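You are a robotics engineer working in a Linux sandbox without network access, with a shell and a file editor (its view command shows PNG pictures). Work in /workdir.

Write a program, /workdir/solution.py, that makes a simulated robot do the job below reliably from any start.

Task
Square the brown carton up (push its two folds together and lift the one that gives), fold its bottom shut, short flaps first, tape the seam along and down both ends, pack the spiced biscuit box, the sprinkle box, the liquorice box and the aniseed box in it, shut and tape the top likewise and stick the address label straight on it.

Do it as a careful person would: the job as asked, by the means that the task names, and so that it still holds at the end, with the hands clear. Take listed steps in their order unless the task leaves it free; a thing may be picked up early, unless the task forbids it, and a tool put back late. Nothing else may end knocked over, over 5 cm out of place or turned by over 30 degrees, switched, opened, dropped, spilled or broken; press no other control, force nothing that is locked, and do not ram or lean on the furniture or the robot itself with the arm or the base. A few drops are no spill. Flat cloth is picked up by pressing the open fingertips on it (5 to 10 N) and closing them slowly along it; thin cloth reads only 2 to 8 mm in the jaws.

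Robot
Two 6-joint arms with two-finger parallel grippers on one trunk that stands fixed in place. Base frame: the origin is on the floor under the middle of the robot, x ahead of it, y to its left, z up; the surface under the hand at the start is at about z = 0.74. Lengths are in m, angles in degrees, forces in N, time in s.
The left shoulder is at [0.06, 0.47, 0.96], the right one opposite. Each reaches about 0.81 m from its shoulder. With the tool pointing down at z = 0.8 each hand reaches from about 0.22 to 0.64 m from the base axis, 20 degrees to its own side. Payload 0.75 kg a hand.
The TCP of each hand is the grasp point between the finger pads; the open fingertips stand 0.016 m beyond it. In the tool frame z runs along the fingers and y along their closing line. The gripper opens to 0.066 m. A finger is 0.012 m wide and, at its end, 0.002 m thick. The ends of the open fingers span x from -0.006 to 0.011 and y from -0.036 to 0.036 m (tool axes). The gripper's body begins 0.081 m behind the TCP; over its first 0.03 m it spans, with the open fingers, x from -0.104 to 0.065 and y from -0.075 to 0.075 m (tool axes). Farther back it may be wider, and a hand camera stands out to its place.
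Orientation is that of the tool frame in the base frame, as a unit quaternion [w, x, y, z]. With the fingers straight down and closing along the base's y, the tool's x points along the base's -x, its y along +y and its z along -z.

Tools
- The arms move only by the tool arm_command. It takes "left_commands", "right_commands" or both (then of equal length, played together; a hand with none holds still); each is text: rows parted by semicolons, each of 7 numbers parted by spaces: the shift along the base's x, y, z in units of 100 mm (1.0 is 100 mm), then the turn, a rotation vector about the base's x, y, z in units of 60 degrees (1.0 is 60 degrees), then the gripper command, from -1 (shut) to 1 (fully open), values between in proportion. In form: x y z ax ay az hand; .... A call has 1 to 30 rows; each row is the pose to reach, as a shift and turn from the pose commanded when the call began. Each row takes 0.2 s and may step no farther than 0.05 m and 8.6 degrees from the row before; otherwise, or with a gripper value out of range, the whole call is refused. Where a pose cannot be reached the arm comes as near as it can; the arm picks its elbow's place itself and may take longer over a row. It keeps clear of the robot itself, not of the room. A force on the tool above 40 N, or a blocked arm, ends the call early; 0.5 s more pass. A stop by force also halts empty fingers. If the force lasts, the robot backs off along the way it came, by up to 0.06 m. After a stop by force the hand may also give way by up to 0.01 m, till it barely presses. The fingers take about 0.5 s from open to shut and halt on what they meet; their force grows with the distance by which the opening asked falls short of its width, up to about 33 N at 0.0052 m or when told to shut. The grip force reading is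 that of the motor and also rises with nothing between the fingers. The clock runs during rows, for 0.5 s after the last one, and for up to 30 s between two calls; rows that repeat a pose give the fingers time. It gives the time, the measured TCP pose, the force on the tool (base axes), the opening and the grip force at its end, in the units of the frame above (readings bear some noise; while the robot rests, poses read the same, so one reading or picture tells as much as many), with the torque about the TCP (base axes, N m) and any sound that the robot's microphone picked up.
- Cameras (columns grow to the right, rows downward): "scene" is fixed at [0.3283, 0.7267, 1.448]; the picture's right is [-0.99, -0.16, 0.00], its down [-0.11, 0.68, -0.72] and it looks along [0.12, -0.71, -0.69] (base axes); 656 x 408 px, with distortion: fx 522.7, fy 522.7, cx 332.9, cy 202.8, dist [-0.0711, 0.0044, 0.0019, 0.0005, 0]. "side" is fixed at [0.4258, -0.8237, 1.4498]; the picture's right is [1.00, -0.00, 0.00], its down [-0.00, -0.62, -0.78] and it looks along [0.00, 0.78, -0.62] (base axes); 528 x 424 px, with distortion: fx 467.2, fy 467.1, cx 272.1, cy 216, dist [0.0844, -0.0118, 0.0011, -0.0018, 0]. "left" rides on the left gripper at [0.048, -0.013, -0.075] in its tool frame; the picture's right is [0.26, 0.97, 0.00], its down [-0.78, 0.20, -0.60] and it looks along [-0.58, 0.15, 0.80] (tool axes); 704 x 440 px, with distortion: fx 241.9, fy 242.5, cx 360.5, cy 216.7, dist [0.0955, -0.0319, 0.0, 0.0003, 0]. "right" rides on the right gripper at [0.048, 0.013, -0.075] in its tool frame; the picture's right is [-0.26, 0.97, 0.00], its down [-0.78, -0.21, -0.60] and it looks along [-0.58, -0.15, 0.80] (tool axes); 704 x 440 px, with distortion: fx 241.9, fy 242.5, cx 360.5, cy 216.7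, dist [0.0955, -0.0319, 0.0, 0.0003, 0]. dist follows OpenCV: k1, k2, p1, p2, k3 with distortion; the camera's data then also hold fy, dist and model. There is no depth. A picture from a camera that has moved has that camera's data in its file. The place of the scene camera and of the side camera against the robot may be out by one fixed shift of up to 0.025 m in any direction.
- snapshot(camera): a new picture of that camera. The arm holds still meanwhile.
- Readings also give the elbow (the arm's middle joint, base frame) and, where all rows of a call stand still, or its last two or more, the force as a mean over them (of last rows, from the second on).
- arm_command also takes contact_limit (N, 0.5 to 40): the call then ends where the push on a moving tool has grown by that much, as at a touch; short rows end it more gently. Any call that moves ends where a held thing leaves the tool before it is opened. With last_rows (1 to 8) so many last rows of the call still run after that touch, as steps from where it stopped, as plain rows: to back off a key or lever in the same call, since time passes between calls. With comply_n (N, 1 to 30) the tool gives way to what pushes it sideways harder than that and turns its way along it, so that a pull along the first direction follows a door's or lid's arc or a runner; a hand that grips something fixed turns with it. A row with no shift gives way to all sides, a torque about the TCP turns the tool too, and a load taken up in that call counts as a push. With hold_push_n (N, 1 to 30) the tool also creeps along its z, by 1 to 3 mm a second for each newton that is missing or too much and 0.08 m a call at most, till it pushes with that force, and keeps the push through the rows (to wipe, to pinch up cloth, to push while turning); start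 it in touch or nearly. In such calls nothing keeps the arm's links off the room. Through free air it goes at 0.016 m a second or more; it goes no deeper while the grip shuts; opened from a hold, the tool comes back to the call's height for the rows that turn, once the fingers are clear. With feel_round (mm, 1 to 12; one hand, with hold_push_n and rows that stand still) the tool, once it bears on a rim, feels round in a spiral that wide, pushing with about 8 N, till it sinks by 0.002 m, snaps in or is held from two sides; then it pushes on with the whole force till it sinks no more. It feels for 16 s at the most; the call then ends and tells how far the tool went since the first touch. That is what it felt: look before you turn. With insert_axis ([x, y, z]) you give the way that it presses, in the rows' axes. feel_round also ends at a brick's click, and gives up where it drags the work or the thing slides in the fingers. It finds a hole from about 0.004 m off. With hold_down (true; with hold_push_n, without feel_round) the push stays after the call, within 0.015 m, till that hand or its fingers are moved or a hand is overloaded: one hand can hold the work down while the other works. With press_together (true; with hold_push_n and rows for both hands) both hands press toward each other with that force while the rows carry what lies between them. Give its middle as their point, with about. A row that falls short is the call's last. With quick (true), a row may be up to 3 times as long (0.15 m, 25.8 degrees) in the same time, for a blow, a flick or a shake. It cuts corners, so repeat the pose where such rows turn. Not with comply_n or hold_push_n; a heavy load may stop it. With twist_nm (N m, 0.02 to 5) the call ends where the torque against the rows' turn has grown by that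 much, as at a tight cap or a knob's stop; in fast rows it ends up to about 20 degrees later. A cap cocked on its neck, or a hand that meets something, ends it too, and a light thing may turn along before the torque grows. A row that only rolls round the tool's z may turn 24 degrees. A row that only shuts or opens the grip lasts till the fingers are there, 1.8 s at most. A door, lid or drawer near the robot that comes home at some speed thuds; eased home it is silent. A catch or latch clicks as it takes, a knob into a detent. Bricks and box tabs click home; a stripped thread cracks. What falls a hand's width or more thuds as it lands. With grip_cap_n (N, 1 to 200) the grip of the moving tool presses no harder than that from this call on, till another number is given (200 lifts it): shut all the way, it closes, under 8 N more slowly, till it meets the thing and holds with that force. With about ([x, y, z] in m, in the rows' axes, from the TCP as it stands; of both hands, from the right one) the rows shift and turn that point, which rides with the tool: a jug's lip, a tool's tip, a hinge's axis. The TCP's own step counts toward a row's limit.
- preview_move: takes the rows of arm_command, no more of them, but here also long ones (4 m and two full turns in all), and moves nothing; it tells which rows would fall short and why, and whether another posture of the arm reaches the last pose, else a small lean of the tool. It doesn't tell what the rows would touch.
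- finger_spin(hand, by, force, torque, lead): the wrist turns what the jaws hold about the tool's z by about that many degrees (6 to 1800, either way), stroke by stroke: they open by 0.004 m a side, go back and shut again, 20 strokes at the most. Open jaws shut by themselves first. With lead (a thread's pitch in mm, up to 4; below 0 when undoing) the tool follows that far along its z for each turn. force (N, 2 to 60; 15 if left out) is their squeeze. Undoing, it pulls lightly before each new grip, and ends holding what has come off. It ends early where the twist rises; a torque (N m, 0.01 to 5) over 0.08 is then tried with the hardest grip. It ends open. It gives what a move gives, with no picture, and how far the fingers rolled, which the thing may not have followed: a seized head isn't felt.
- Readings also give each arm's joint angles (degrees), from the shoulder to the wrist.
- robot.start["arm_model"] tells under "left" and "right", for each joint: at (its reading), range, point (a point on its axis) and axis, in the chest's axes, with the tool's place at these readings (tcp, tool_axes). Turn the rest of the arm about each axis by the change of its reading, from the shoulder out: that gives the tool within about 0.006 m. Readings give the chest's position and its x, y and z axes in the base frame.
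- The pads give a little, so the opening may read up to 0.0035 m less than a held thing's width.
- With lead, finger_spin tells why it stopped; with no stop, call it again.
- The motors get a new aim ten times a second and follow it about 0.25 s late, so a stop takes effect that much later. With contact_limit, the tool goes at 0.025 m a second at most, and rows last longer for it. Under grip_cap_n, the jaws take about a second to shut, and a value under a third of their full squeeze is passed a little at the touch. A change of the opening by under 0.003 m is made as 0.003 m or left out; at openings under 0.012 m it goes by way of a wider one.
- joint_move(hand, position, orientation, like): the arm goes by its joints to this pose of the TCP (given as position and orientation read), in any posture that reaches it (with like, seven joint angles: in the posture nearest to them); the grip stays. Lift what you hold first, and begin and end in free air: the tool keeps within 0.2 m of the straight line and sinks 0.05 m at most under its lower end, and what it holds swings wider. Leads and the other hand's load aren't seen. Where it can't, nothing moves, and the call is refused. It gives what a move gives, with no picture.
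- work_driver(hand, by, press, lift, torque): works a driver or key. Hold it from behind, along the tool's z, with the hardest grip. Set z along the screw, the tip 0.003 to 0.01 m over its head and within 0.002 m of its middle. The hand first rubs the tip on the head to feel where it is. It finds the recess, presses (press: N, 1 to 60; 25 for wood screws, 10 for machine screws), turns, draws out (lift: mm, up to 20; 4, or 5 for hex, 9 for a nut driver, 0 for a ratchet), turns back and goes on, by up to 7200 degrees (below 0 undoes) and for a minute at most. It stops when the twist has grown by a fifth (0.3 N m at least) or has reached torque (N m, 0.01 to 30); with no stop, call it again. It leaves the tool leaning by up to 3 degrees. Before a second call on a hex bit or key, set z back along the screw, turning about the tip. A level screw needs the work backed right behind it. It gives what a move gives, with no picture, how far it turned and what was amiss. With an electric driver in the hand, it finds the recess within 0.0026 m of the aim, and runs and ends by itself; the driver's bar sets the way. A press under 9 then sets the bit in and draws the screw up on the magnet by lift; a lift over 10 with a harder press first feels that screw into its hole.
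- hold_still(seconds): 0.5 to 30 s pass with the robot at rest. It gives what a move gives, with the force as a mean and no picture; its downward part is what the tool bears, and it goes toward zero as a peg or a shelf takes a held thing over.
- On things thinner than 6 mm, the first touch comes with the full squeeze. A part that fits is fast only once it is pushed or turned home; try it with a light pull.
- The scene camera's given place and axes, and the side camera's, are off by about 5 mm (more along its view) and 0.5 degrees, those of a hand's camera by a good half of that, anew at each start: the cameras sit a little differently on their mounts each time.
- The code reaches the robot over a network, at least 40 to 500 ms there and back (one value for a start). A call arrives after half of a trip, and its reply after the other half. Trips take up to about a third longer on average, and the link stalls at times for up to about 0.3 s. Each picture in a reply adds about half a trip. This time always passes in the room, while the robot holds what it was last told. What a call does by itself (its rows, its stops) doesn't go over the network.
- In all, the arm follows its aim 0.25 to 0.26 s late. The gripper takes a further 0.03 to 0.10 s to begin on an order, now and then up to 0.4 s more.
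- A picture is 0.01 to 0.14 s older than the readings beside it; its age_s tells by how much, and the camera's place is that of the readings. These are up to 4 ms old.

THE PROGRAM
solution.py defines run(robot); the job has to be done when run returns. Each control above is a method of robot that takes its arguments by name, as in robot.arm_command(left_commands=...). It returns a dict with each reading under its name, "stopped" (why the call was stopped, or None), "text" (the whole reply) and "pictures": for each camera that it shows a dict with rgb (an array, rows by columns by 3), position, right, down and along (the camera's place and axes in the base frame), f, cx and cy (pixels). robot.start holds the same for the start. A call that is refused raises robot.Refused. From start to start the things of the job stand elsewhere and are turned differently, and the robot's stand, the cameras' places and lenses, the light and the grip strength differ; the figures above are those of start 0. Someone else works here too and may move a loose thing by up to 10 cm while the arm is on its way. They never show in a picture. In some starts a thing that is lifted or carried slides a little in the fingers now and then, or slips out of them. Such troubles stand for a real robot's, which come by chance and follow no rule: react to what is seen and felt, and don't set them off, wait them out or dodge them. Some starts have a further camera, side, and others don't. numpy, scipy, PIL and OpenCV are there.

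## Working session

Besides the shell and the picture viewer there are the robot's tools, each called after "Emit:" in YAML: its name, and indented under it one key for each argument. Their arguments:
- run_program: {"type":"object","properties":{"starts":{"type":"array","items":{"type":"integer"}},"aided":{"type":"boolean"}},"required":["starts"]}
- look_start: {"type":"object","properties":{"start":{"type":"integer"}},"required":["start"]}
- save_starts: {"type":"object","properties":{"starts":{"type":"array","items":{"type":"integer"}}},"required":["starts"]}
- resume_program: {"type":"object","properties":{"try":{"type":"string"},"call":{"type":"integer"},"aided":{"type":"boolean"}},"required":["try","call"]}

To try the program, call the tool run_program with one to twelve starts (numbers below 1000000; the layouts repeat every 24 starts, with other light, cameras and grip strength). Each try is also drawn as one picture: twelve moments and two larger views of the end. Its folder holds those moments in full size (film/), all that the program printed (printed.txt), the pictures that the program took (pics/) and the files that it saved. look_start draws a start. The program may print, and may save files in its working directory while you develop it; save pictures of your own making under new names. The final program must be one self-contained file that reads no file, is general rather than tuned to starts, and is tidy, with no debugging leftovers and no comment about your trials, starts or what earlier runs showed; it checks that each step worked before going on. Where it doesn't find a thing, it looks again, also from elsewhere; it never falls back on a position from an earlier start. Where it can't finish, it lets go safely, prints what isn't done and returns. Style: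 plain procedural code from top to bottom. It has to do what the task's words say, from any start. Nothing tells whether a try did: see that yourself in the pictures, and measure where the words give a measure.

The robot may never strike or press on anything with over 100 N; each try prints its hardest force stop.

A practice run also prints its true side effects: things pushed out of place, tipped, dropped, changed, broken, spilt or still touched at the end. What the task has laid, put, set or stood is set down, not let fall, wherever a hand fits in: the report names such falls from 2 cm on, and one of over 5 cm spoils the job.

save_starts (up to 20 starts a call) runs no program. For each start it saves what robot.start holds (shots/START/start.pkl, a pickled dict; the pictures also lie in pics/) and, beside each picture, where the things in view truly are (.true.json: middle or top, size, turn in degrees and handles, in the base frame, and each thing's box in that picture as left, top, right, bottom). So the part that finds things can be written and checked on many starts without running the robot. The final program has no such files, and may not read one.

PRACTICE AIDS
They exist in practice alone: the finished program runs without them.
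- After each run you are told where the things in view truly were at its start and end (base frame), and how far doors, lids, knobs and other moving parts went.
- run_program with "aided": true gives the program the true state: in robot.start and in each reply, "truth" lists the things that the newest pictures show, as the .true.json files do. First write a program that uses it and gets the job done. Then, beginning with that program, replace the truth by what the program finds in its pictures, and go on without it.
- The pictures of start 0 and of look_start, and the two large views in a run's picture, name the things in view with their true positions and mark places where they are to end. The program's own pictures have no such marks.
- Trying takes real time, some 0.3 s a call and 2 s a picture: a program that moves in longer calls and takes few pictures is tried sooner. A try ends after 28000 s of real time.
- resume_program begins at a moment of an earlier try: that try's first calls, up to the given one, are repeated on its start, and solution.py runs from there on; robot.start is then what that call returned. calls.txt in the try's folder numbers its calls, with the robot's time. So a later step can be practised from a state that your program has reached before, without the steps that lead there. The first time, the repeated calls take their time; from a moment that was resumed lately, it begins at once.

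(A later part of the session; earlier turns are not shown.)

Emit:
resume_program:
  try: "095_start18"
  call: 401
  aided: true

```text
start 18: the program crashed; ended at 875 s after 2 calls; force stops 0; side effects: none; picture: runs/098_start18/film.png
truly, at the start (base frame, m): brown carton middle [0.45, 0.035, 0.742], turned -90.0 degrees; spiced biscuit box middle [0.371, 0.256, 0.76], turned 163.0 degrees; brown carton inside top [0.405, 0.035, 0.828], turned -90.0 degrees; sprinkle box middle [0.468, 0.392, 0.76], turned 17.0 degrees; liquorice box middle [0.609, 0.355, 0.755], turned 0.0 degrees; aniseed box middle [0.637, 0.107, 0.756], turned -41.0 degrees; address label middle [0.665, -0.32, 0.815], turned -90.0 degrees; brown carton front bottom flap middle [0.356, 0.035, 0.742], turned to 0.0 degrees (shut 90.0, open 0.0); brown carton back bottom flap middle [0.356, -0.135, 0.752], turned to 0.0 degrees (shut 90.0, open 0.0); brown carton left bottom flap middle [0.36, 0.07, 0.749], turned to 0.0 degrees (shut 90.0, open 0.0); brown carton right bottom flap middle [0.36, -0.17, 0.745], turned to -0.0 degrees (shut 90.0, open 0.0); brown carton back wall middle [0.45, -0.135, 0.752], turned to 178.0 degrees (shut 90.0, open 0.0); brown carton left wall middle [0.45, 0.07, 0.749], turned to 2.0 degrees (shut 90.0, open 0.0); brown carton right wall middle [0.45, -0.17, 0.745], turned to 2.0 degrees (shut 90.0, open 0.0); brown carton left top flap middle [0.54, 0.07, 0.749], turned to 0.0 degrees (shut 90.0, open 0.0); brown carton front top flap middle [0.544, 0.035, 0.742], turned to 0.0 degrees (shut 90.0, open 0.0)
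truly, at the end (base frame, m): brown carton middle [0.448, -0.037, 0.792], turned -45.0 degrees; address label middle [0.665, -0.32, 0.815], turned -90.0 degrees; brown carton right top flap middle [0.441, -0.153, 0.839], turned to 90.0 degrees (shut 90.0, open 0.0); brown carton front top flap middle [0.417, -0.068, 0.843], turned to 90.3 degrees (shut 90.0, open 0.0); brown carton right wall middle [0.471, -0.184, 0.792], turned to 90.6 degrees (shut 90.0, open 0.0); brown carton back top flap middle [0.354, -0.128, 0.843], turned to 90.3 degrees (shut 90.0, open 0.0); label feeder middle [0.691, -0.32, 0.777], turned -90.0 degrees; brown carton left top flap middle [0.33, -0.042, 0.839], turned to 90.0 degrees (shut 90.0, open 0.0); blue tape gun middle [0.469, -0.397, 0.769], turned -11.0 degrees; brown carton back wall middle [0.323, -0.158, 0.792], turned to 89.4 degrees (shut 90.0, open 0.0); brown carton left wall middle [0.3, -0.011, 0.792], turned to 90.6 degrees (shut 90.0, open 0.0); leaflet middle [0.849, 0.03, 0.873], turned -90.0 degrees
truly, parts that move: brown carton front bottom flap turns from 90 (shut) to 0 (open) degrees: 0 at the start, 0 to 0 on the way, 0 at the end; brown carton back bottom flap turns from 90 (shut) to 0 (open) degrees: 0 at the start, 0 to 0 on the way, 0 at the end; brown carton left bottom flap turns from 90 (shut) to 0 (open) degrees: 0 at the start, 0 to 0 on the way, 0 at the end; brown carton right bottom flap turns from 90 (shut) to 0 (open) degrees: -0 at the start, -0 to -0 on the way, -0 at the end; brown carton back wall turns from 90 (shut) to 0 (open) degrees: 178 at the start, 89.4 to 178 on the way, 89.4 at the end; brown carton left wall turns from 90 (shut) to 0 (open) degrees: 2 at the start, 2 to 90.6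 on the way, 90.6 at the end; brown carton right wall turns from 90 (shut) to 0 (open) degrees: 2 at the start, 2 to 90.6 on the way, 90.6 at the end; brown carton left top flap turns from 90 (shut) to 0 (open) degrees: 0 at the start, 0 to 90 on the way, 90 at the end
  TEXT 403 right hand out of reach, approached as far as the arm can: row 3 (row 3: joint 6 at its end (1 is at the shoulder); short by 0.027 m and 0.0 degrees)
Traceback (most recent call last):
  File "solution.py", line 1263, in run
    travel({'right':shifted(start,0.03*UP),'left':sighting('left',[0.5,-0.05,0.9],L[:3,3]+[-0.05,0,0],20)},0.98,{'right':[T]+way},right_grip=0.026,left_grip=OPEN)
    ~~~~~~^^^^^^^^^^^^^^^^^^^^^^^^^^^^^^^^^^^^^^^^^^^^^^^^^^^^^^^^^^^^^^^^^^^^^^^^^^^^^^^^^^^^^^^^^^^^^^^^^^^^^^^^^^^^^^^^^^^^^^^^^^^^^^^^^^^^^^^^^^^^^^^^^^^^^^^^
  File "solution.py", line 378, in travel
    go(up, *swing(ends, height), dict(goals, step=0.025, **last), rest=1)
    ~~^^^^^^^^^^^^^^^^^^^^^^^^^^^^^^^^^^^^^^^^^^^^^^^^^^^^^^^^^^^^^^^^^^^
  File "solution.py", line 301, in go
    raise RuntimeError('a move was cut short: %s' % (S['read']['stopped'] or 'out of reach'))
RuntimeError: a move was cut short: out of reach
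```

```bash
cd /workdir; wc -l src/*.py; cat src/kin.py src/mot.py
```

```text
   37 src/cam.py
  100 src/dbg.py
   39 src/e1.py
   31 src/e2.py
   20 src/e3.py
    8 src/e4.py
   81 src/flap.py
  128 src/kin.py
    9 src/label.py
  269 src/mot.py
  138 src/pack.py
  206 src/see.py
   56 src/sq.py
   24 src/stand.py
   24 src/start.py
  115 src/tape.py
   65 src/turn.py
   46 src/x0.py
   28 src/xlib.py
 1424 total
import itertools

import numpy as np
import cv2
from scipy.ndimage import gaussian_filter1d
from scipy.optimize import least_squares
from scipy.spatial.transform import Rotation as Rot

UP = np.array([0.0, 0.0, 1.0])
TABLE = 0.74
SHOULDER = {'left': np.array([0.06, 0.47, 0.96]), 'right': np.array([0.06, -0.47, 0.96])}
MIRROR = {'left': -1.0, 'right': 1.0}
JOINT_LO = np.array([-175.0, -104.0, 2.0, -175.0, -105.0, -175.0])
JOINT_HI = np.array([175.0, 70.0, 178.0, 175.0, 126.0, 175.0])


def unit(v):
    v = np.asarray(v, float)
    return v / np.linalg.norm(v)


def rot(axis, deg):
    return cv2.Rodrigues(unit(axis) * np.radians(deg))[0]


def rotvec(M):
    return np.degrees(Rot.from_matrix(M).as_rotvec())


def from_quat(q):
    return Rot.from_quat([q[1], q[2], q[3], q[0]]).as_matrix()


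def to_quat(M):
    return np.roll(Rot.from_matrix(M).as_quat(), 1)


def frame(z, x=None, y=None):
    z = unit(z)
    if x is None:
        x = np.cross(y, z)
    x = unit(np.asarray(x, float) - z * np.dot(x, z))
    return np.column_stack([x, np.cross(z, x), z])


def pose(p, M=None):
    T = np.eye(4)
    T[:3, 3] = p
    if M is not None:
        T[:3, :3] = M
    return T


def shifted(T, d):
    return pose(T[:3, 3] + np.asarray(d, float), T[:3, :3])


def inv(T):
    return pose(-T[:3, :3].T @ T[:3, 3], T[:3, :3].T)


def at(T, p):
    return np.asarray(p, float) @ T[:3, :3].T + T[:3, 3]


def between(A, B, s):
    turn = cv2.Rodrigues(np.radians(rotvec(B[:3, :3] @ A[:3, :3].T)) * s)[0]
    return pose(A[:3, 3] + s * (B[:3, 3] - A[:3, 3]), turn @ A[:3, :3])


def rx(a):
    c, s = np.cos(a), np.sin(a)
    return np.array([[1, 0, 0], [0, c, -s], [0, s, c]])


def ry(a):
    c, s = np.cos(a), np.sin(a)
    return np.array([[c, 0, s], [0, 1, 0], [-s, 0, c]])


def rz(a):
    c, s = np.cos(a), np.sin(a)
    return np.array([[c, -s, 0], [s, c, 0], [0, 0, 1]])


TOOL_IN_FLANGE = np.array([[0, 0, 1.0], [0, 1, 0], [-1, 0, 0]])
UPPER_ARM = np.array([0.05955, 0, 0.3])
FOREARM, HAND = 0.3, 0.2


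def fk(h, q, chain=False):
    m = MIRROR[h]
    a = np.radians(q)
    R2 = rz(m * a[0]) @ ry(a[1])
    elbow = SHOULDER[h] + R2 @ UPPER_ARM
    R3 = R2 @ ry(a[2] - np.pi / 2)
    wrist = elbow + R3[:, 0] * FOREARM
    R6 = R3 @ rx(m * a[3]) @ ry(a[4]) @ rx(m * a[5])
    T = pose(wrist + R6[:, 0] * HAND, R6 @ TOOL_IN_FLANGE)
    return (T, elbow, wrist) if chain else T


def ik(h, T):
    """Joint solutions (elbow up, facing forward), the usual wrist posture first."""
    m = MIRROR[h]
    w = T[:3, 3] - T[:3, 2] * HAND - SHOULDER[h]
    d, r, l1 = np.linalg.norm(w), np.hypot(w[0], w[1]), np.linalg.norm(UPPER_ARM)
    if not 0.1 < d < l1 + FOREARM - 0.002:
        return []
    yaw = np.arctan2(w[1], w[0])
    rise = np.arctan2(w[2], r) + np.arccos((l1 * l1 + d * d - FOREARM ** 2) / (2 * l1 * d))
    q2 = np.arctan2(UPPER_ARM[2], UPPER_ARM[0]) - rise
    pitch = -np.arctan2(w[2] - l1 * np.sin(rise), r - l1 * np.cos(rise))
    W = (rz(yaw) @ ry(pitch)).T @ T[:3, :3] @ TOOL_IN_FLANGE.T
    out = []
    for s in (1, -1):
        q5 = s * np.arccos(np.clip(W[0, 0], -1, 1))
        q4 = np.arctan2(s * W[1, 0], -s * W[2, 0])
        q6 = np.arctan2(s * W[0, 1], s * W[0, 2])
        q = np.degrees([m * yaw, q2, pitch - q2 + np.pi / 2, m * q4, q5, m * q6])
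        if np.all(q > JOINT_LO) and np.all(q < JOINT_HI):
            out.append(q)
    return out


def small_pose(x):
    """A pose from a shift in mm and a rotation vector in degrees."""
    return pose(np.asarray(x[:3]) / 1000, cv2.Rodrigues(np.radians(x[3:6]))[0])


HANDS = ('left', 'right')
OPEN, SHUT = 0.066, 0.0
STICKING = np.array([0.24, 0.42, 0.38, 0.15, 0.11, 0.28])
SAG = np.array([0.0, 2.2, 1.5, 2.5, 1.65, 0.0])
S = {}


def call(name, **args):
    """One call to the robot; its readings are kept."""
    reply = getattr(S['robot'], name)(**args)
    if 'left_position' in reply:
        S['read'] = reply
    return reply


def read_pose(h):
    return pose(S['read'][h + '_position'], from_quat(S['read'][h + '_orientation']))


def read_joints(h):
    return np.delete(np.array(S['read'][h + '_joint angles']), 2)


def correction(h, q, offset):
    """From where the motors say a hand is to where it is. An offset holds six joint angles and the base's shift."""
    return shifted(fk(h, q + offset[:6]), offset[6:] / 1000) @ inv(fk(h, q))


def tool(h):
    return correction(h, read_joints(h), S['offset'][h]) @ read_pose(h)


def force(h):
    return np.array(S['read'][h + '_ft_force'])


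def opening(h):
    return S['read'][h + '_grip_width']


def levers(h, q):
    """How far the TCP rises per radian of each joint."""
    z = fk(h, q)[2, 3]
    return np.array([fk(h, q + d)[2, 3] - z for d in np.eye(6) * 0.1]) / np.radians(0.1)


def postures(h, T):
    return ik(h, shifted(T, -S['offset'][h][6:] / 1000))


def reached(h, q):
    return shifted(fk(h, q), S['offset'][h][6:] / 1000)


def nearest_joints(h, T, near):
    return min(postures(h, T), key=lambda q: np.abs(q - near).sum(), default=None)


def aim_here(h):
    S['aim'][h], S['q'][h] = tool(h), read_joints(h) + S['offset'][h][:6]


def begin(robot):
    S.clear()
    S.update(robot=robot, read=robot.start, aim={}, sent={}, grip={}, q={}, lead={}, offset={}, mount={})
    for h in HANDS:
        q = read_joints(h)
        S['offset'][h], S['grip'][h], S['lead'][h] = np.zeros(9), OPEN, np.zeros(6)
        S['sent'][h] = fk(h, q + SAG * levers(h, q))
        aim_here(h)
    S['mount'] = {camera: np.zeros(6) for camera in robot.start['pictures']}


def with_allowance(h, T):
    """The pose to command so that the soft, sticky joints come to rest at T."""
    q = nearest_joints(h, T, S['q'][h])
    if q is None:
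        return inv(correction(h, S['q'][h] - S['offset'][h][:6], S['offset'][h])) @ T
    S['lead'][h] = np.clip(S['lead'][h] + 2 * (q - S['q'][h]), -STICKING, STICKING)
    S['q'][h] = q
    return fk(h, q - S['offset'][h][:6] + S['lead'][h] + SAG * levers(h, q))


def play(rows, **options):
    """Sends rows of (pose, opening) per hand. False if the motion was cut short."""
    count = len(next(iter(rows.values())))
    for first in range(0, count, 30):
        texts, sent = {}, {}
        for h, own in rows.items():
            A = B = S['sent'][h]
            lines = []
            for T, w in own[first:first + 30]:
                T = with_allowance(h, T)
                size = max(np.linalg.norm((T - B)[:3, 3]) / 0.0495, np.linalg.norm(rotvec(T[:3, :3] @ B[:3, :3].T)) / 8.5)
                B = between(B, T, 1 / max(size, 1.0))
                row = (*(10 * (B - A)[:3, 3]), *(rotvec(B[:3, :3] @ A[:3, :3].T) / 60), np.clip(w / 0.033 - 1, -1, 1))
                lines.append(' '.join('%.4f' % v for v in row))
            texts[h + '_commands'], sent[h] = ';'.join(lines), B
        reply = call('arm_command', **texts, **options)
        cut = bool(reply['stopped']) or 'out of reach' in reply['text']
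        for h, own in rows.items():
            S['aim'][h], S['grip'][h] = own[first:first + 30][-1]
            S['sent'][h] = sent[h]
            q = nearest_joints(h, S['aim'][h], read_joints(h))
            S['q'][h] = S['q'][h] if q is None else q
            if cut:
                S['sent'][h] = read_pose(h)
                aim_here(h)
        if cut:
            return False
    return True


def go(*stations, step=0.04, turn=7.5, rest=0, may_stop=False, **options):
    """Moves through stations: dicts of hand -> pose and hand_grip -> opening. False if it was stopped and may be."""
    used = [h for h in HANDS if any(h in s or h + '_grip' in s for s in stations)]
    now = {h: (S['aim'][h], S['grip'][h]) for h in used}
    rows = {h: [] for h in used}
    for s in stations:
        goal = {h: (s.get(h, now[h][0]), s.get(h + '_grip', now[h][1])) for h in used}
        n = s.get('rows', 1)
        for h in used:
            A, B = now[h][0], goal[h][0]
            n = max(n, np.linalg.norm(B[:3, 3] - A[:3, 3]) / s.get('step', step),
                    np.linalg.norm(rotvec(B[:3, :3] @ A[:3, :3].T)) / s.get('turn', turn))
        n = int(np.ceil(n - 1e-6))
        for h in used:
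            rows[h] += [(between(now[h][0], goal[h][0], k / n), goal[h][1]) for k in range(1, n + 1)]
        now = goal
    for h in used:
        rows[h] += [now[h]] * rest
    done = play(rows, **options)
    if not done and not may_stop:
        raise RuntimeError('a move was cut short: %s' % (S['read']['stopped'] or 'out of reach'))
    return done


def leeway(h, q, poses):
    """The least room to the joints' ends and to a straight wrist while an arm follows poses from the angles q."""
    least, A = 30.0, reached(h, q)
    for B in poses:
        for s in (0.25, 0.5, 0.75, 1):
            q, before = nearest_joints(h, between(A, B, s), q), q
            if q is None or np.abs(q - before).max() > 60:
                return -1.0
            least = min(least, (q - JOINT_LO).min(), (JOINT_HI - q).min(), abs(q[4]))
        A = B
    return least


def posture(h, T, ahead=()):
    """The best joint angles for a pose from which further poses are to follow, or None."""
    return max(postures(h, T), key=lambda q: min(leeway(h, q, [T, *ahead]), 12) - abs(q[3]) / 100, default=None)


def within_reach(h, T):
    """The pose, drawn toward the shoulder as far as is needed."""
    wrist = T[:3, 3] - T[:3, 2] * HAND - SHOULDER[h]
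    spare = np.sqrt(max(0.582 ** 2 - wrist[2] ** 2, 0.01)) / np.linalg.norm(wrist[:2])
    return shifted(T, min(spare - 1, 0) * wrist * [1, 1, 0])


def raised(h, T, height):
    return within_reach(h, shifted(T, max(height - T[2, 3], 0) * UP)) if T[2, 3] < height else T


def lifted(h, q, height):
    """Joint angles with the shoulder raised until the hand is at least at a height."""
    for _ in range(2):
        q = q - np.eye(6)[1] * np.clip(np.degrees((reached(h, q)[2, 3] - height) / min(levers(h, q)[1], -0.1)), 0, 30)
    return q


def swing(ends, height):
    """Stations along which arms go from one set of joint angles to another."""
    n = 1
    for h, (a, b) in ends.items():
        way = [fk(h, lifted(h, a + (b - a) * s, height)) for s in np.linspace(0, 1, 9)]
        n = max(n, np.abs(b - a).max() / 12)
        for A, B in zip(way, way[1:]):
            n = max(n, 8 * np.linalg.norm((B - A)[:3, 3]) / 0.04, 8 * np.linalg.norm(rotvec(B[:3, :3] @ A[:3, :3].T)) / 7.5)
    return [{'step': 0.05, 'turn': 8.5, **{h: reached(h, lifted(h, a + (b - a) * s, height)) for h, (a, b) in ends.items()}}
            for s in np.linspace(0, 1, int(np.ceil(n)) + 1)[1:]]


def bend_wrist_over(h, q):
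    """Goes by the joints through the straight wrist, which poses alone leave open."""
    motors = q - S['offset'][h][:6] + SAG * levers(h, q)
    T = fk(h, motors)
    reply = call('joint_move', hand=h, position=T[:3, 3].tolist(), orientation=to_quat(T[:3, :3]).tolist(), like=np.insert(motors, 2, 0).tolist())
    S['sent'][h], S['aim'][h], S['q'][h] = T, reached(h, q), q
    if reply['stopped']:
        S['sent'][h] = read_pose(h)
        aim_here(h)
        raise RuntimeError('a move was cut short: %s' % reply['stopped'])


def travel(goals, height, ahead=None, **last):
    """Lifts hands to a height, swings them there along their joints and lowers them to their goals."""
    up, ends = {h: raised(h, S['aim'][h], height) for h in goals}, {}
    for h, T in goals.items():
        ends[h] = nearest_joints(h, up[h], S['q'][h]), posture(h, raised(h, T, height), [T, *(ahead or {}).get(h, ())])
        if ends[h][0] is None or ends[h][1] is None:
            raise RuntimeError('a place is out of reach of the %s arm' % h)
    for h, (a, b) in list(ends.items()):
        if a[4] * b[4] < 0:
            before, after = [a + (b - a) * np.clip((abs(a[4]) + k) / abs(a[4] - b[4]), 0, 1) for k in (-16, 16)]
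            go(up, *swing({h: (a, before)}, height))
            bend_wrist_over(h, lifted(h, after, height))
            up[h], ends[h] = S['aim'][h], (after, b)
    go(up, *swing(ends, height), dict(goals, step=0.025, **last), rest=1)


def backed(T, distance):
    return shifted(T, -distance * T[:3, 2])


def grasp(h, T, gap=0.05):
    """Goes on to a pose with open fingers and shuts them there."""
    go({h + '_grip': gap, 'rows': 2}, {h: T}, step=0.015, rest=1)
    settle({h: T})
    go({h + '_grip': SHUT, 'rows': 4})
    return opening(h)


def release(h, distance=0.05, gap=0.04):
    go({h + '_grip': gap, 'rows': 3}, {h: backed(S['aim'][h], distance)}, step=0.02)


def settle(goals, tolerance=0.0015, tries=2):
    """Makes up for the sag and friction of the joints, in free air."""
    for _ in range(tries):
        if max(np.linalg.norm((T - tool(h))[:3, 3]) for h, T in goals.items()) < tolerance:
            return
        for h in goals:
            shift, turn = (tool(h) - S['aim'][h])[:3, 3], tool(h)[:3, :3] @ S['aim'][h][:3, :3].T
            if np.linalg.norm(shift) > 0.008 or np.linalg.norm(rotvec(turn)) > 2.5:
                S['sent'][h] = pose(S['sent'][h][:3, 3] + shift, turn @ S['sent'][h][:3, :3])
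                aim_here(h)
        go(steer(goals, gain=0.9, limit=0.05), rest=1)


def camera_pose(view, offset, mount):
    T = view['read'] @ small_pose(mount)
    return T if offset is None else correction(view['camera'], view['q'], offset) @ T


def look(camera):
    view = make_view(call('snapshot', camera=camera)['pictures'][camera])
    view.update(camera=camera, read=view['T'])
    if camera in HANDS:
        view.update(q=read_joints(camera), opening=opening(camera), tool=read_pose(camera))
    view['T'] = camera_pose(view, S['offset'].get(camera), S['mount'][camera])
    return view


def steer(goals, free=None, gain=0.7, limit=0.004):
    """One step that moves each hand's aim by what it is off its goal; a free direction is left as it is."""
    station = {}
    for h, T in goals.items():
        miss = T[:3, 3] - tool(h)[:3, 3]
        if free is not None:
            miss -= free * (miss @ free)
        turn = np.clip(rotvec(T[:3, :3] @ tool(h)[:3, :3].T) * gain, -700 * limit, 700 * limit)
        A = S['aim'][h]
        station[h] = pose(A[:3, 3] + np.clip(gain * miss, -limit, limit), cv2.Rodrigues(np.radians(turn))[0] @ A[:3, :3])
    return station
```

```bash
cd /workdir; cat src/label.py src/e3.py src/dbg.py; cat build.py; cat dry.py; cat t3.py
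```

```text
LABEL, LABEL_LEVEL, NIP = np.array([0.114, 0.076]), 0.815, 0.013


def on_label(L, tilt, side=1):
    """The right hand's fingertips over and under the free end of the label L, which points away from the hand."""
    M = ry(np.radians(tilt)) @ frame([1, 0, 0], x=[0, side, 0])
    return L @ pose([NIP - LABEL[0] / 2, 0, 0] - M @ [0.0025, 0, 0.016], M)
def ls(n):
    t=TR['address label'];T=tool('right')
    print(n,t['centre'],t['size'],t['yaw'],t['tilt'],t['foot_top_z'],'' if t['t']==NCALL[0] else '~','| tip',mm(at(T,[0.0025,0,0.016])),'w%.1f'%(opening('right')*1000),force('right').round(),TR['label feeder']['centre'])
def run(robot):
    dbegin(robot);S['end']='top';WATCH.extend(['brown carton','blue tape gun'])
    t=TR['address label'];L=level_pose(*t['centre'][:2],t['yaw']+90,LABEL_LEVEL)
    E=lowE();G=E@pose([-0.045,0,TOP],rz(np.pi/2))
    T=on_label(L,35)
    way=[shifted(on_label(between(L,G,s),35),0.1*UP) for s in np.linspace(0,1,6)]
    start=shifted(T,-0.035*L[:3,0]+0.004*UP)
    travel({'right':shifted(start,0.03*UP),'left':sighting('left',[0.5,-0.05,0.9],L[:3,3]+[-0.05,0,0],20)},0.98,{'right':[T]+way},right_grip=0.026,left_grip=OPEN)
    go({'right':start},step=0.01,rest=1);settle({'right':start});ls('start');look('right')
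    go({'right':T},step=0.008,rest=1);settle({'right':T});ls('in');look('right');mark('in')
    go({'right_grip':SHUT,'rows':4});ls('shut');look('left')
    for k in range(1,5):
        go({'right':shifted(T,k*(0.015*UP-0.008*L[:3,0]))},step=0.006,may_stop=True);ls('up')
    look('left');look('right')
    go({'right':way[0]});ls('high');look('left');mark('label')
    go(*[{'right':A} for A in way],rest=1);ls('over');look('side');look('scene')
    keep()


# ---- development only ----
import pickle, os, sys
np.set_printoptions(precision=4, suppress=True, linewidth=200)
TR = {}
_call = call
NCALL = [0]
WATCH = []
def call(name, **args):
    if S['read'].get('heard') and not S['read'].get('shown'): print('  heard',NCALL[0],S['read']['heard']);S['read']['shown']=1
    r = _call(name, **args)
    NCALL[0] += 1
    if name in ('arm_command','joint_move'):
        if r['stopped']: print('  STOP', NCALL[0], r['stopped'])
        for l in r['text'].split('\n'):
            if not any(l.startswith(k) for k in ('stop','heard','time','left_','right_','chest','left joints','right joints')): print('  TEXT', NCALL[0], l[:200])
    for t in r.get('truth', []) or []:
        o = TR.get(t['name'])
        if o and t['name'] in WATCH and np.linalg.norm(np.subtract(o['centre'], t['centre'])) > 0.012: print('  MOVED', o['t'], NCALL[0], t['name'][:14], o['centre'], t['centre'], o['yaw'], t['yaw'])
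        TR[t['name']] = dict(t, t=NCALL[0])
    return r
def dbegin(robot):
    begin(robot)
    for t in robot.start.get('truth', []) or []:
        TR[t['name']] = dict(t, t=0)
    if RESUME is not None:
        st = pickle.loads(RESUME)
        S.update(st['S']); NCALL[0] = st['n']
        for k, v in st['TR'].items(): TR.setdefault(k, v)
def mark(name):
    pickle.dump({'S': {k: v for k, v in S.items() if k not in ('robot', 'read')}, 'n': NCALL[0], 'TR': TR}, open('mark_%s.pkl' % name, 'wb'))
    print('MARK', name, NCALL[0], 't=%.0f' % S['read']['time'])
def ang(n):
    t = TR.get('brown carton ' + n)
    return '?' if t is None else ('%.1f' % t['now'] if t['now'] < 9 else '%.0f' % t['now']) + ('' if t['t'] == NCALL[0] else '~')
def cs():
    c = TR['brown carton']
    return 'C%s y%.0f t%.0f%s wall L%s R%s | bot L%s R%s F%s B%s | top L%s R%s F%s B%s' % (c['centre'], c['yaw'], c['tilt'], '' if c['t'] == NCALL[0] else '~', ang('left wall'), ang('right wall'), *[ang(s + ' ' + e + ' flap') for e in ('bottom', 'top') for s in ('left', 'right', 'front', 'back')])
def hs(h):
    T = tool(h); A = S['aim'][h]
    return '%s p%s e%s r%s F%s w%.1f' % (h[0], np.round(T[:3, 3], 3), np.round((T - A)[:3, 3] * 1000).astype(int), np.round(rotvec(T[:3, :3] @ A[:3, :3].T), 1), np.round(force(h)).astype(int), opening(h) * 1000)
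def wait(s): return call('hold_still', seconds=s)

LOG=[]
_play=play
def play(rows,**o):
    ok=_play(rows,**o)
    if ok:
        for h in rows: LOG.append((h,S['q'][h]-S['offset'][h][:6],S['lead'][h].copy(),read_joints(h),force(h),S['read']['time'],S['sent'][h].copy(),np.array(S['read'][h+'_ft_torque']),read_pose(h)))
    return ok
def dump(): pickle.dump(LOG,open('log.pkl','wb'))
HIST=[]
def show(n,quiet=0):
    C=S['C'];c=TR['brown carton']
    s=' '.join([str(n),*['%s %s F%s'%(h[0],(at(inv(C),at(tool(h),CORNER[h]))*1000).round().astype(int),force(h).round().astype(int)) for h in HANDS],'w',ang('left wall'),str(c['tilt']),str(c['centre']),str(c['yaw'])])
    HIST.append(s)
    if not quiet: print(s)
    else: open('hist.txt','w').write('\n'.join(HIST))
def body():
    """true pose of the tube's middle from the walls' and flaps' centres"""
    g=lambda n:np.array(TR['brown carton '+n]['centre']) if 'brown carton '+n in TR else None
    return g
def trueE(z=None):
    c=TR['brown carton'];w=TR['brown carton left wall']['now']
    F=level_pose(*c['centre'][:2],c['yaw']+90,c['centre'][2] if z is None else z)
    return F@pose([0.0868,0,0])
def fl(): return 'C%s y%.0f t%.0f w%s L%s R%s F%s B%s'%(TR['brown carton']['centre'],TR['brown carton']['yaw'],TR['brown carton']['tilt'],ang('left wall'),*[ang(s+' '+S.get('end','bottom')+' flap') for s in ('left','right','front','back')])
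def ff(): return 'F%s%s'%(force('left').round().astype(int),force('right').round().astype(int))
def gunpose():
    g=TR['blue tape gun'];c=np.array(g['centre']);T=tool('right')@inv(ON_HANDLE)
    d=unit(c-np.array(g['handles'][0]));Z=unit(T[:3,2]-d*(d@T[:3,2]))
    X=rot(Z,-np.degrees(np.arctan2(0.0175,0.0935)))@d
    return pose(c,frame(Z,x=X))
def gs():
    if TR['blue tape gun']['t']!=NCALL[0]: return 'gun~'
    D=inv(tool('right')@inv(ON_HANDLE))@gunpose()
    return 'gun d%s r%s tilt%s w%.1f'%((D[:3,3]*1000).round().astype(int),rotvec(D[:3,:3]).round(1),TR['blue tape gun']['tilt'],opening('right')*1000)
def dprint(n): print(n,fl(),ff())
def mm(v): return ' '.join('%.0f'%x for x in np.array(v)*1000)
def st(aim):
    E=trueE(S['E'][2,3]);G=gunpose();S['read']['shown']=1
    print(mm(aim),'|',mm(roller(S['E'],tool('right'))),'|',mm(at(inv(E),at(G,ROLLER))-[0,0,TOP]),'|',mm(at(inv(S['E']),E[:3,3])[:2]),'|F%.0f'%force('right')[2],'M%.2f'%(np.array(S['read']['right_ft_torque'])@E[:3,0]),S['read'].get('heard') or '')
def lying():
    g=TR['blue tape gun'];c=np.array(g['centre']);d=c-np.array(g['handles'][0])
    return level_pose(c[0],c[1],np.degrees(np.arctan2(d[1],d[0])-np.arctan2(0.0175,0.0935)),0.769)
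def ends(E):
    for h in HANDS:
        T=sighting(h,at(E,OUT[h]*0.25+[-0.04*MIRROR[h],0,0.14]),at(E,OUT[h]*0.12+[0,0,0.01]))
        travel({h:T},1.05,**{h+'_grip':OPEN});look(h)
def lowE():
    c=TR['brown carton'];return level_pose(*c['centre'][:2],c['yaw']+90,TABLE+TOP)@pose([-0.0868,0,0])
def trueB(n): t=TR[n];return level_pose(*t['centre'][:2],t['yaw'])
def bs(n):
    t=TR[n];return '%s %s y%.0f t%.0f%s'%(n[:6],mm(at(inv(lowE()),t['centre'])+[0,0,TOP]),t['yaw'],t['tilt'],'' if t['t']==NCALL[0] else '~')
KEEP=[]
_look=look
def look(c):
    v=_look(c);KEEP.append(dict({k:x for k,x in v.items()},TR=dict(TR),n=NCALL[0],tag=S.get('tag'),held=S.get('held'),true_tool=tool(c) if c in HANDS else None));return v
def keep(): pickle.dump(KEEP,open('views.pkl','wb'))
import sys,glob,os
# usage: build.py part1 part2 ... [@run:mark]
parts=[a for a in sys.argv[1:] if not a.startswith('@')]
res=[a[1:] for a in sys.argv[1:] if a.startswith('@')]
s=''.join(open('/workdir/src/%s.py'%p).read() for p in parts)
if 'dbg' in parts:
    b=None
    if res:
        r,m=res[0].split(':')
        d=glob.glob('/workdir/runs/%03d_*'%int(r))[0]
        b=open(glob.glob(d+'/**/mark_%s.pkl'%m,recursive=True)[0],'rb').read()
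        import pickle; print('resume',os.path.basename(d),pickle.loads(b)['n'])
    s+='\nRESUME = %r\n'%b
open('/workdir/solution.py','w').write(s)
compile(s,'solution.py','exec')
"""kinematic dry run: exec(open('dry.py').read()) after setting PARTS"""
import sys,pickle
import numpy as np
exec(''.join(open('/workdir/src/%s.py'%p).read() for p in PARTS))
np.set_printoptions(precision=3,suppress=True,linewidth=200)
RESUME=None
def box(x,y,z,n=4): return np.array([(a,b,c) for a in np.linspace(*x,n) for b in np.linspace(*y,n) for c in np.linspace(*z,n)])
def hand_cloud(w):
    f=[(x,s*(w/2+y),0.016-d) for d in np.linspace(0,0.085,8) for x in (-0.003-d*0.4*min(1,0.05/(d+1e-9)),0.008+d*0.27) for y in (0,0.002+d*0.4) for s in (1,-1)]
    cyl=[(r*np.cos(a),r*np.sin(a),z) for z,r in ((-0.1,0.033),(-0.12,0.033),(-0.14,0.033),(-0.16,0.035),(-0.18,0.04),(-0.2,0.04),(-0.23,0.035)) for a in np.arange(12)*np.pi/6]
    return np.vstack([f,cyl,box((-0.025,0.025),(-0.075,0.075),(-0.095,-0.075),7),box((0.03,0.063),(-0.025,0.025),(-0.1,-0.072)),box((-0.12,-0.05),(-0.022,0.022),(-0.14,-0.095),5)])
class Dry:
    class Refused(Exception): pass
    def __init__(s,q=None):
        s.q=q or {'left':np.array([52.3,19,67.7,0.1,94.7,52.1]),'right':np.array([41.6,12.6,89.7,0.1,79.1,41.4])}
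        s.cmd={h:fk(h,s.q[h]+SAG*levers(h,s.q[h])) for h in HANDS};s.w={h:0.066 for h in HANDS};s.t=0;s.n=0;s.log=[];s.start=s.reply();s.start['pictures']={};s.held={}
    def reply(s,text=''):
        r={'time':s.t,'stopped':None,'text':text}
        for h in HANDS:
            T=fk(h,s.q[h]);r.update({h+'_position':T[:3,3],h+'_orientation':to_quat(T[:3,:3]),h+'_joint angles':np.insert(s.q[h],2,0),h+'_ft_force':np.zeros(3),h+'_ft_torque':np.zeros(3),h+'_grip_width':max(s.w[h],0.003),h+'_finger_force':0})
        return r
    def hold_still(s,seconds): s.t+=seconds;return s.reply()
    def joint_move(s,hand,position,orientation,like):
        q=np.delete(like,2);s.cmd[hand]=fk(hand,q);s.q[hand]=q-SAG*levers(hand,q);s.t+=2;s.flips=getattr(s,'flips',0)+1;return s.reply()
    def cloud(s,h):
        T,e,w=fk(h,s.q[h],True)
        ring=np.array([[1,0,0],[-1,0,0],[0,1,0],[0,-1,0],[0,0,1],[0,0,-1]])*0.035
        return np.vstack([at(T,hand_cloud(s.w[h])),*([at(T,s.held[h])] if h in s.held else []),(np.linspace(e,w,10)[:,None]+ring).reshape(-1,3)])
    def arm_command(s,**a):
        from scipy.spatial import cKDTree
        rows={h:np.array([[float(v) for v in r.split()] for r in a[h+'_commands'].split(';')]) for h in HANDS if h+'_commands' in a}
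        A=dict(s.cmd);s.n+=1;bad=''
        for k in range(len(next(iter(rows.values())))):
            for h,R in rows.items():
                r=R[k];T=pose(A[h][:3,3]+r[:3]/10,cv2.Rodrigues(np.radians(r[3:6]*60))[0]@A[h][:3,:3]);s.cmd[h]=T;s.w[h]=(r[6]+1)*0.033
                c=ik(h,T);q0=s.q[h]+SAG*levers(h,s.q[h]);q=min(c,key=lambda q:np.abs(q-q0).sum(),default=None)
                if q is None or np.abs(q-q0).max()>70:
                    print('DRY: %s unreachable/jump call %d row %d'%(h,s.n,k),T[:3,3],q0.round(),None if q is None else q.round());return s.reply('out of reach')
                s.q[h]=q-SAG*levers(h,q)
            P={h:s.cloud(h) for h in HANDS};e={'n':s.n,'hh':cKDTree(P['left']).query(P['right'])[0].min()}
            for h in HANDS:
                q=s.q[h];p=P[h];w=fk(h,q,True)[2];body=p[64:]
                e[h]=(np.minimum(q-JOINT_LO,JOINT_HI-q).min(),abs(q[4]),0.604-np.linalg.norm(w-SHOULDER[h]),body[:,2].min()-TABLE,np.maximum(p[:,0]-0.15,p[:,2]-0.85).min(),q.copy(),fk(h,q),s.w[h])
            s.log.append(e);s.t+=0.2
        s.t+=1
        return s.reply()
    def report(s,name):
        L=s.log;s.log=[]
        if not L: return
        print('%-10s calls %d rows %d hand-hand %.0f |'%(name,len({e['n'] for e in L}),len(L),1000*min(e['hh'] for e in L)),*['%s lim %.0f q5 %.0f reach %.0f table %.0f deck %.0f |'%(h[0],*[min(e[h][i] for e in L)*m for i,m in enumerate((1,1,1000,1000,1000))]) for h in HANDS])
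        return L
def show(*a): pass
def dprint(*a): pass

def mark(*a): pass
GUN=np.vstack([box((-0.153,-0.02),(-0.027,-0.005),(-0.016,0.016),6),[(0.036+0.055*np.cos(a),0.007+0.055*np.sin(a),z) for a in np.arange(16)*np.pi/8 for z in (-0.029,0,0.029)],box((0.09,0.155),(-0.06,-0.02),(-0.029,0.029))])
def st(*a): pass
PARTS='kin cam mot see start sq stand flap turn tape'.split()
exec(open('dry.py').read())
def tryit(name,f,v=0):
    R=Dry();begin(R);travel(REST,1.05);R.log=[]
    try: f();travel(REST,1.05)
    except RuntimeError as e: print(name,'FAIL',e)
    L=R.report(name)
    if v:
        for e in L[::v]: print(e['n'],*[e[h][5].round().astype(int) for h in HANDS],(e['left'][6][:3,3]*1000).round())
T,L=TABLE+0.1365,TABLE+0.0525
if __name__=='__main__':
  tryit('turn',lambda:turn_over(level_pose(0.38,-0.02,0,T),level_pose(0.37,0.03,0,L),1),4)
```

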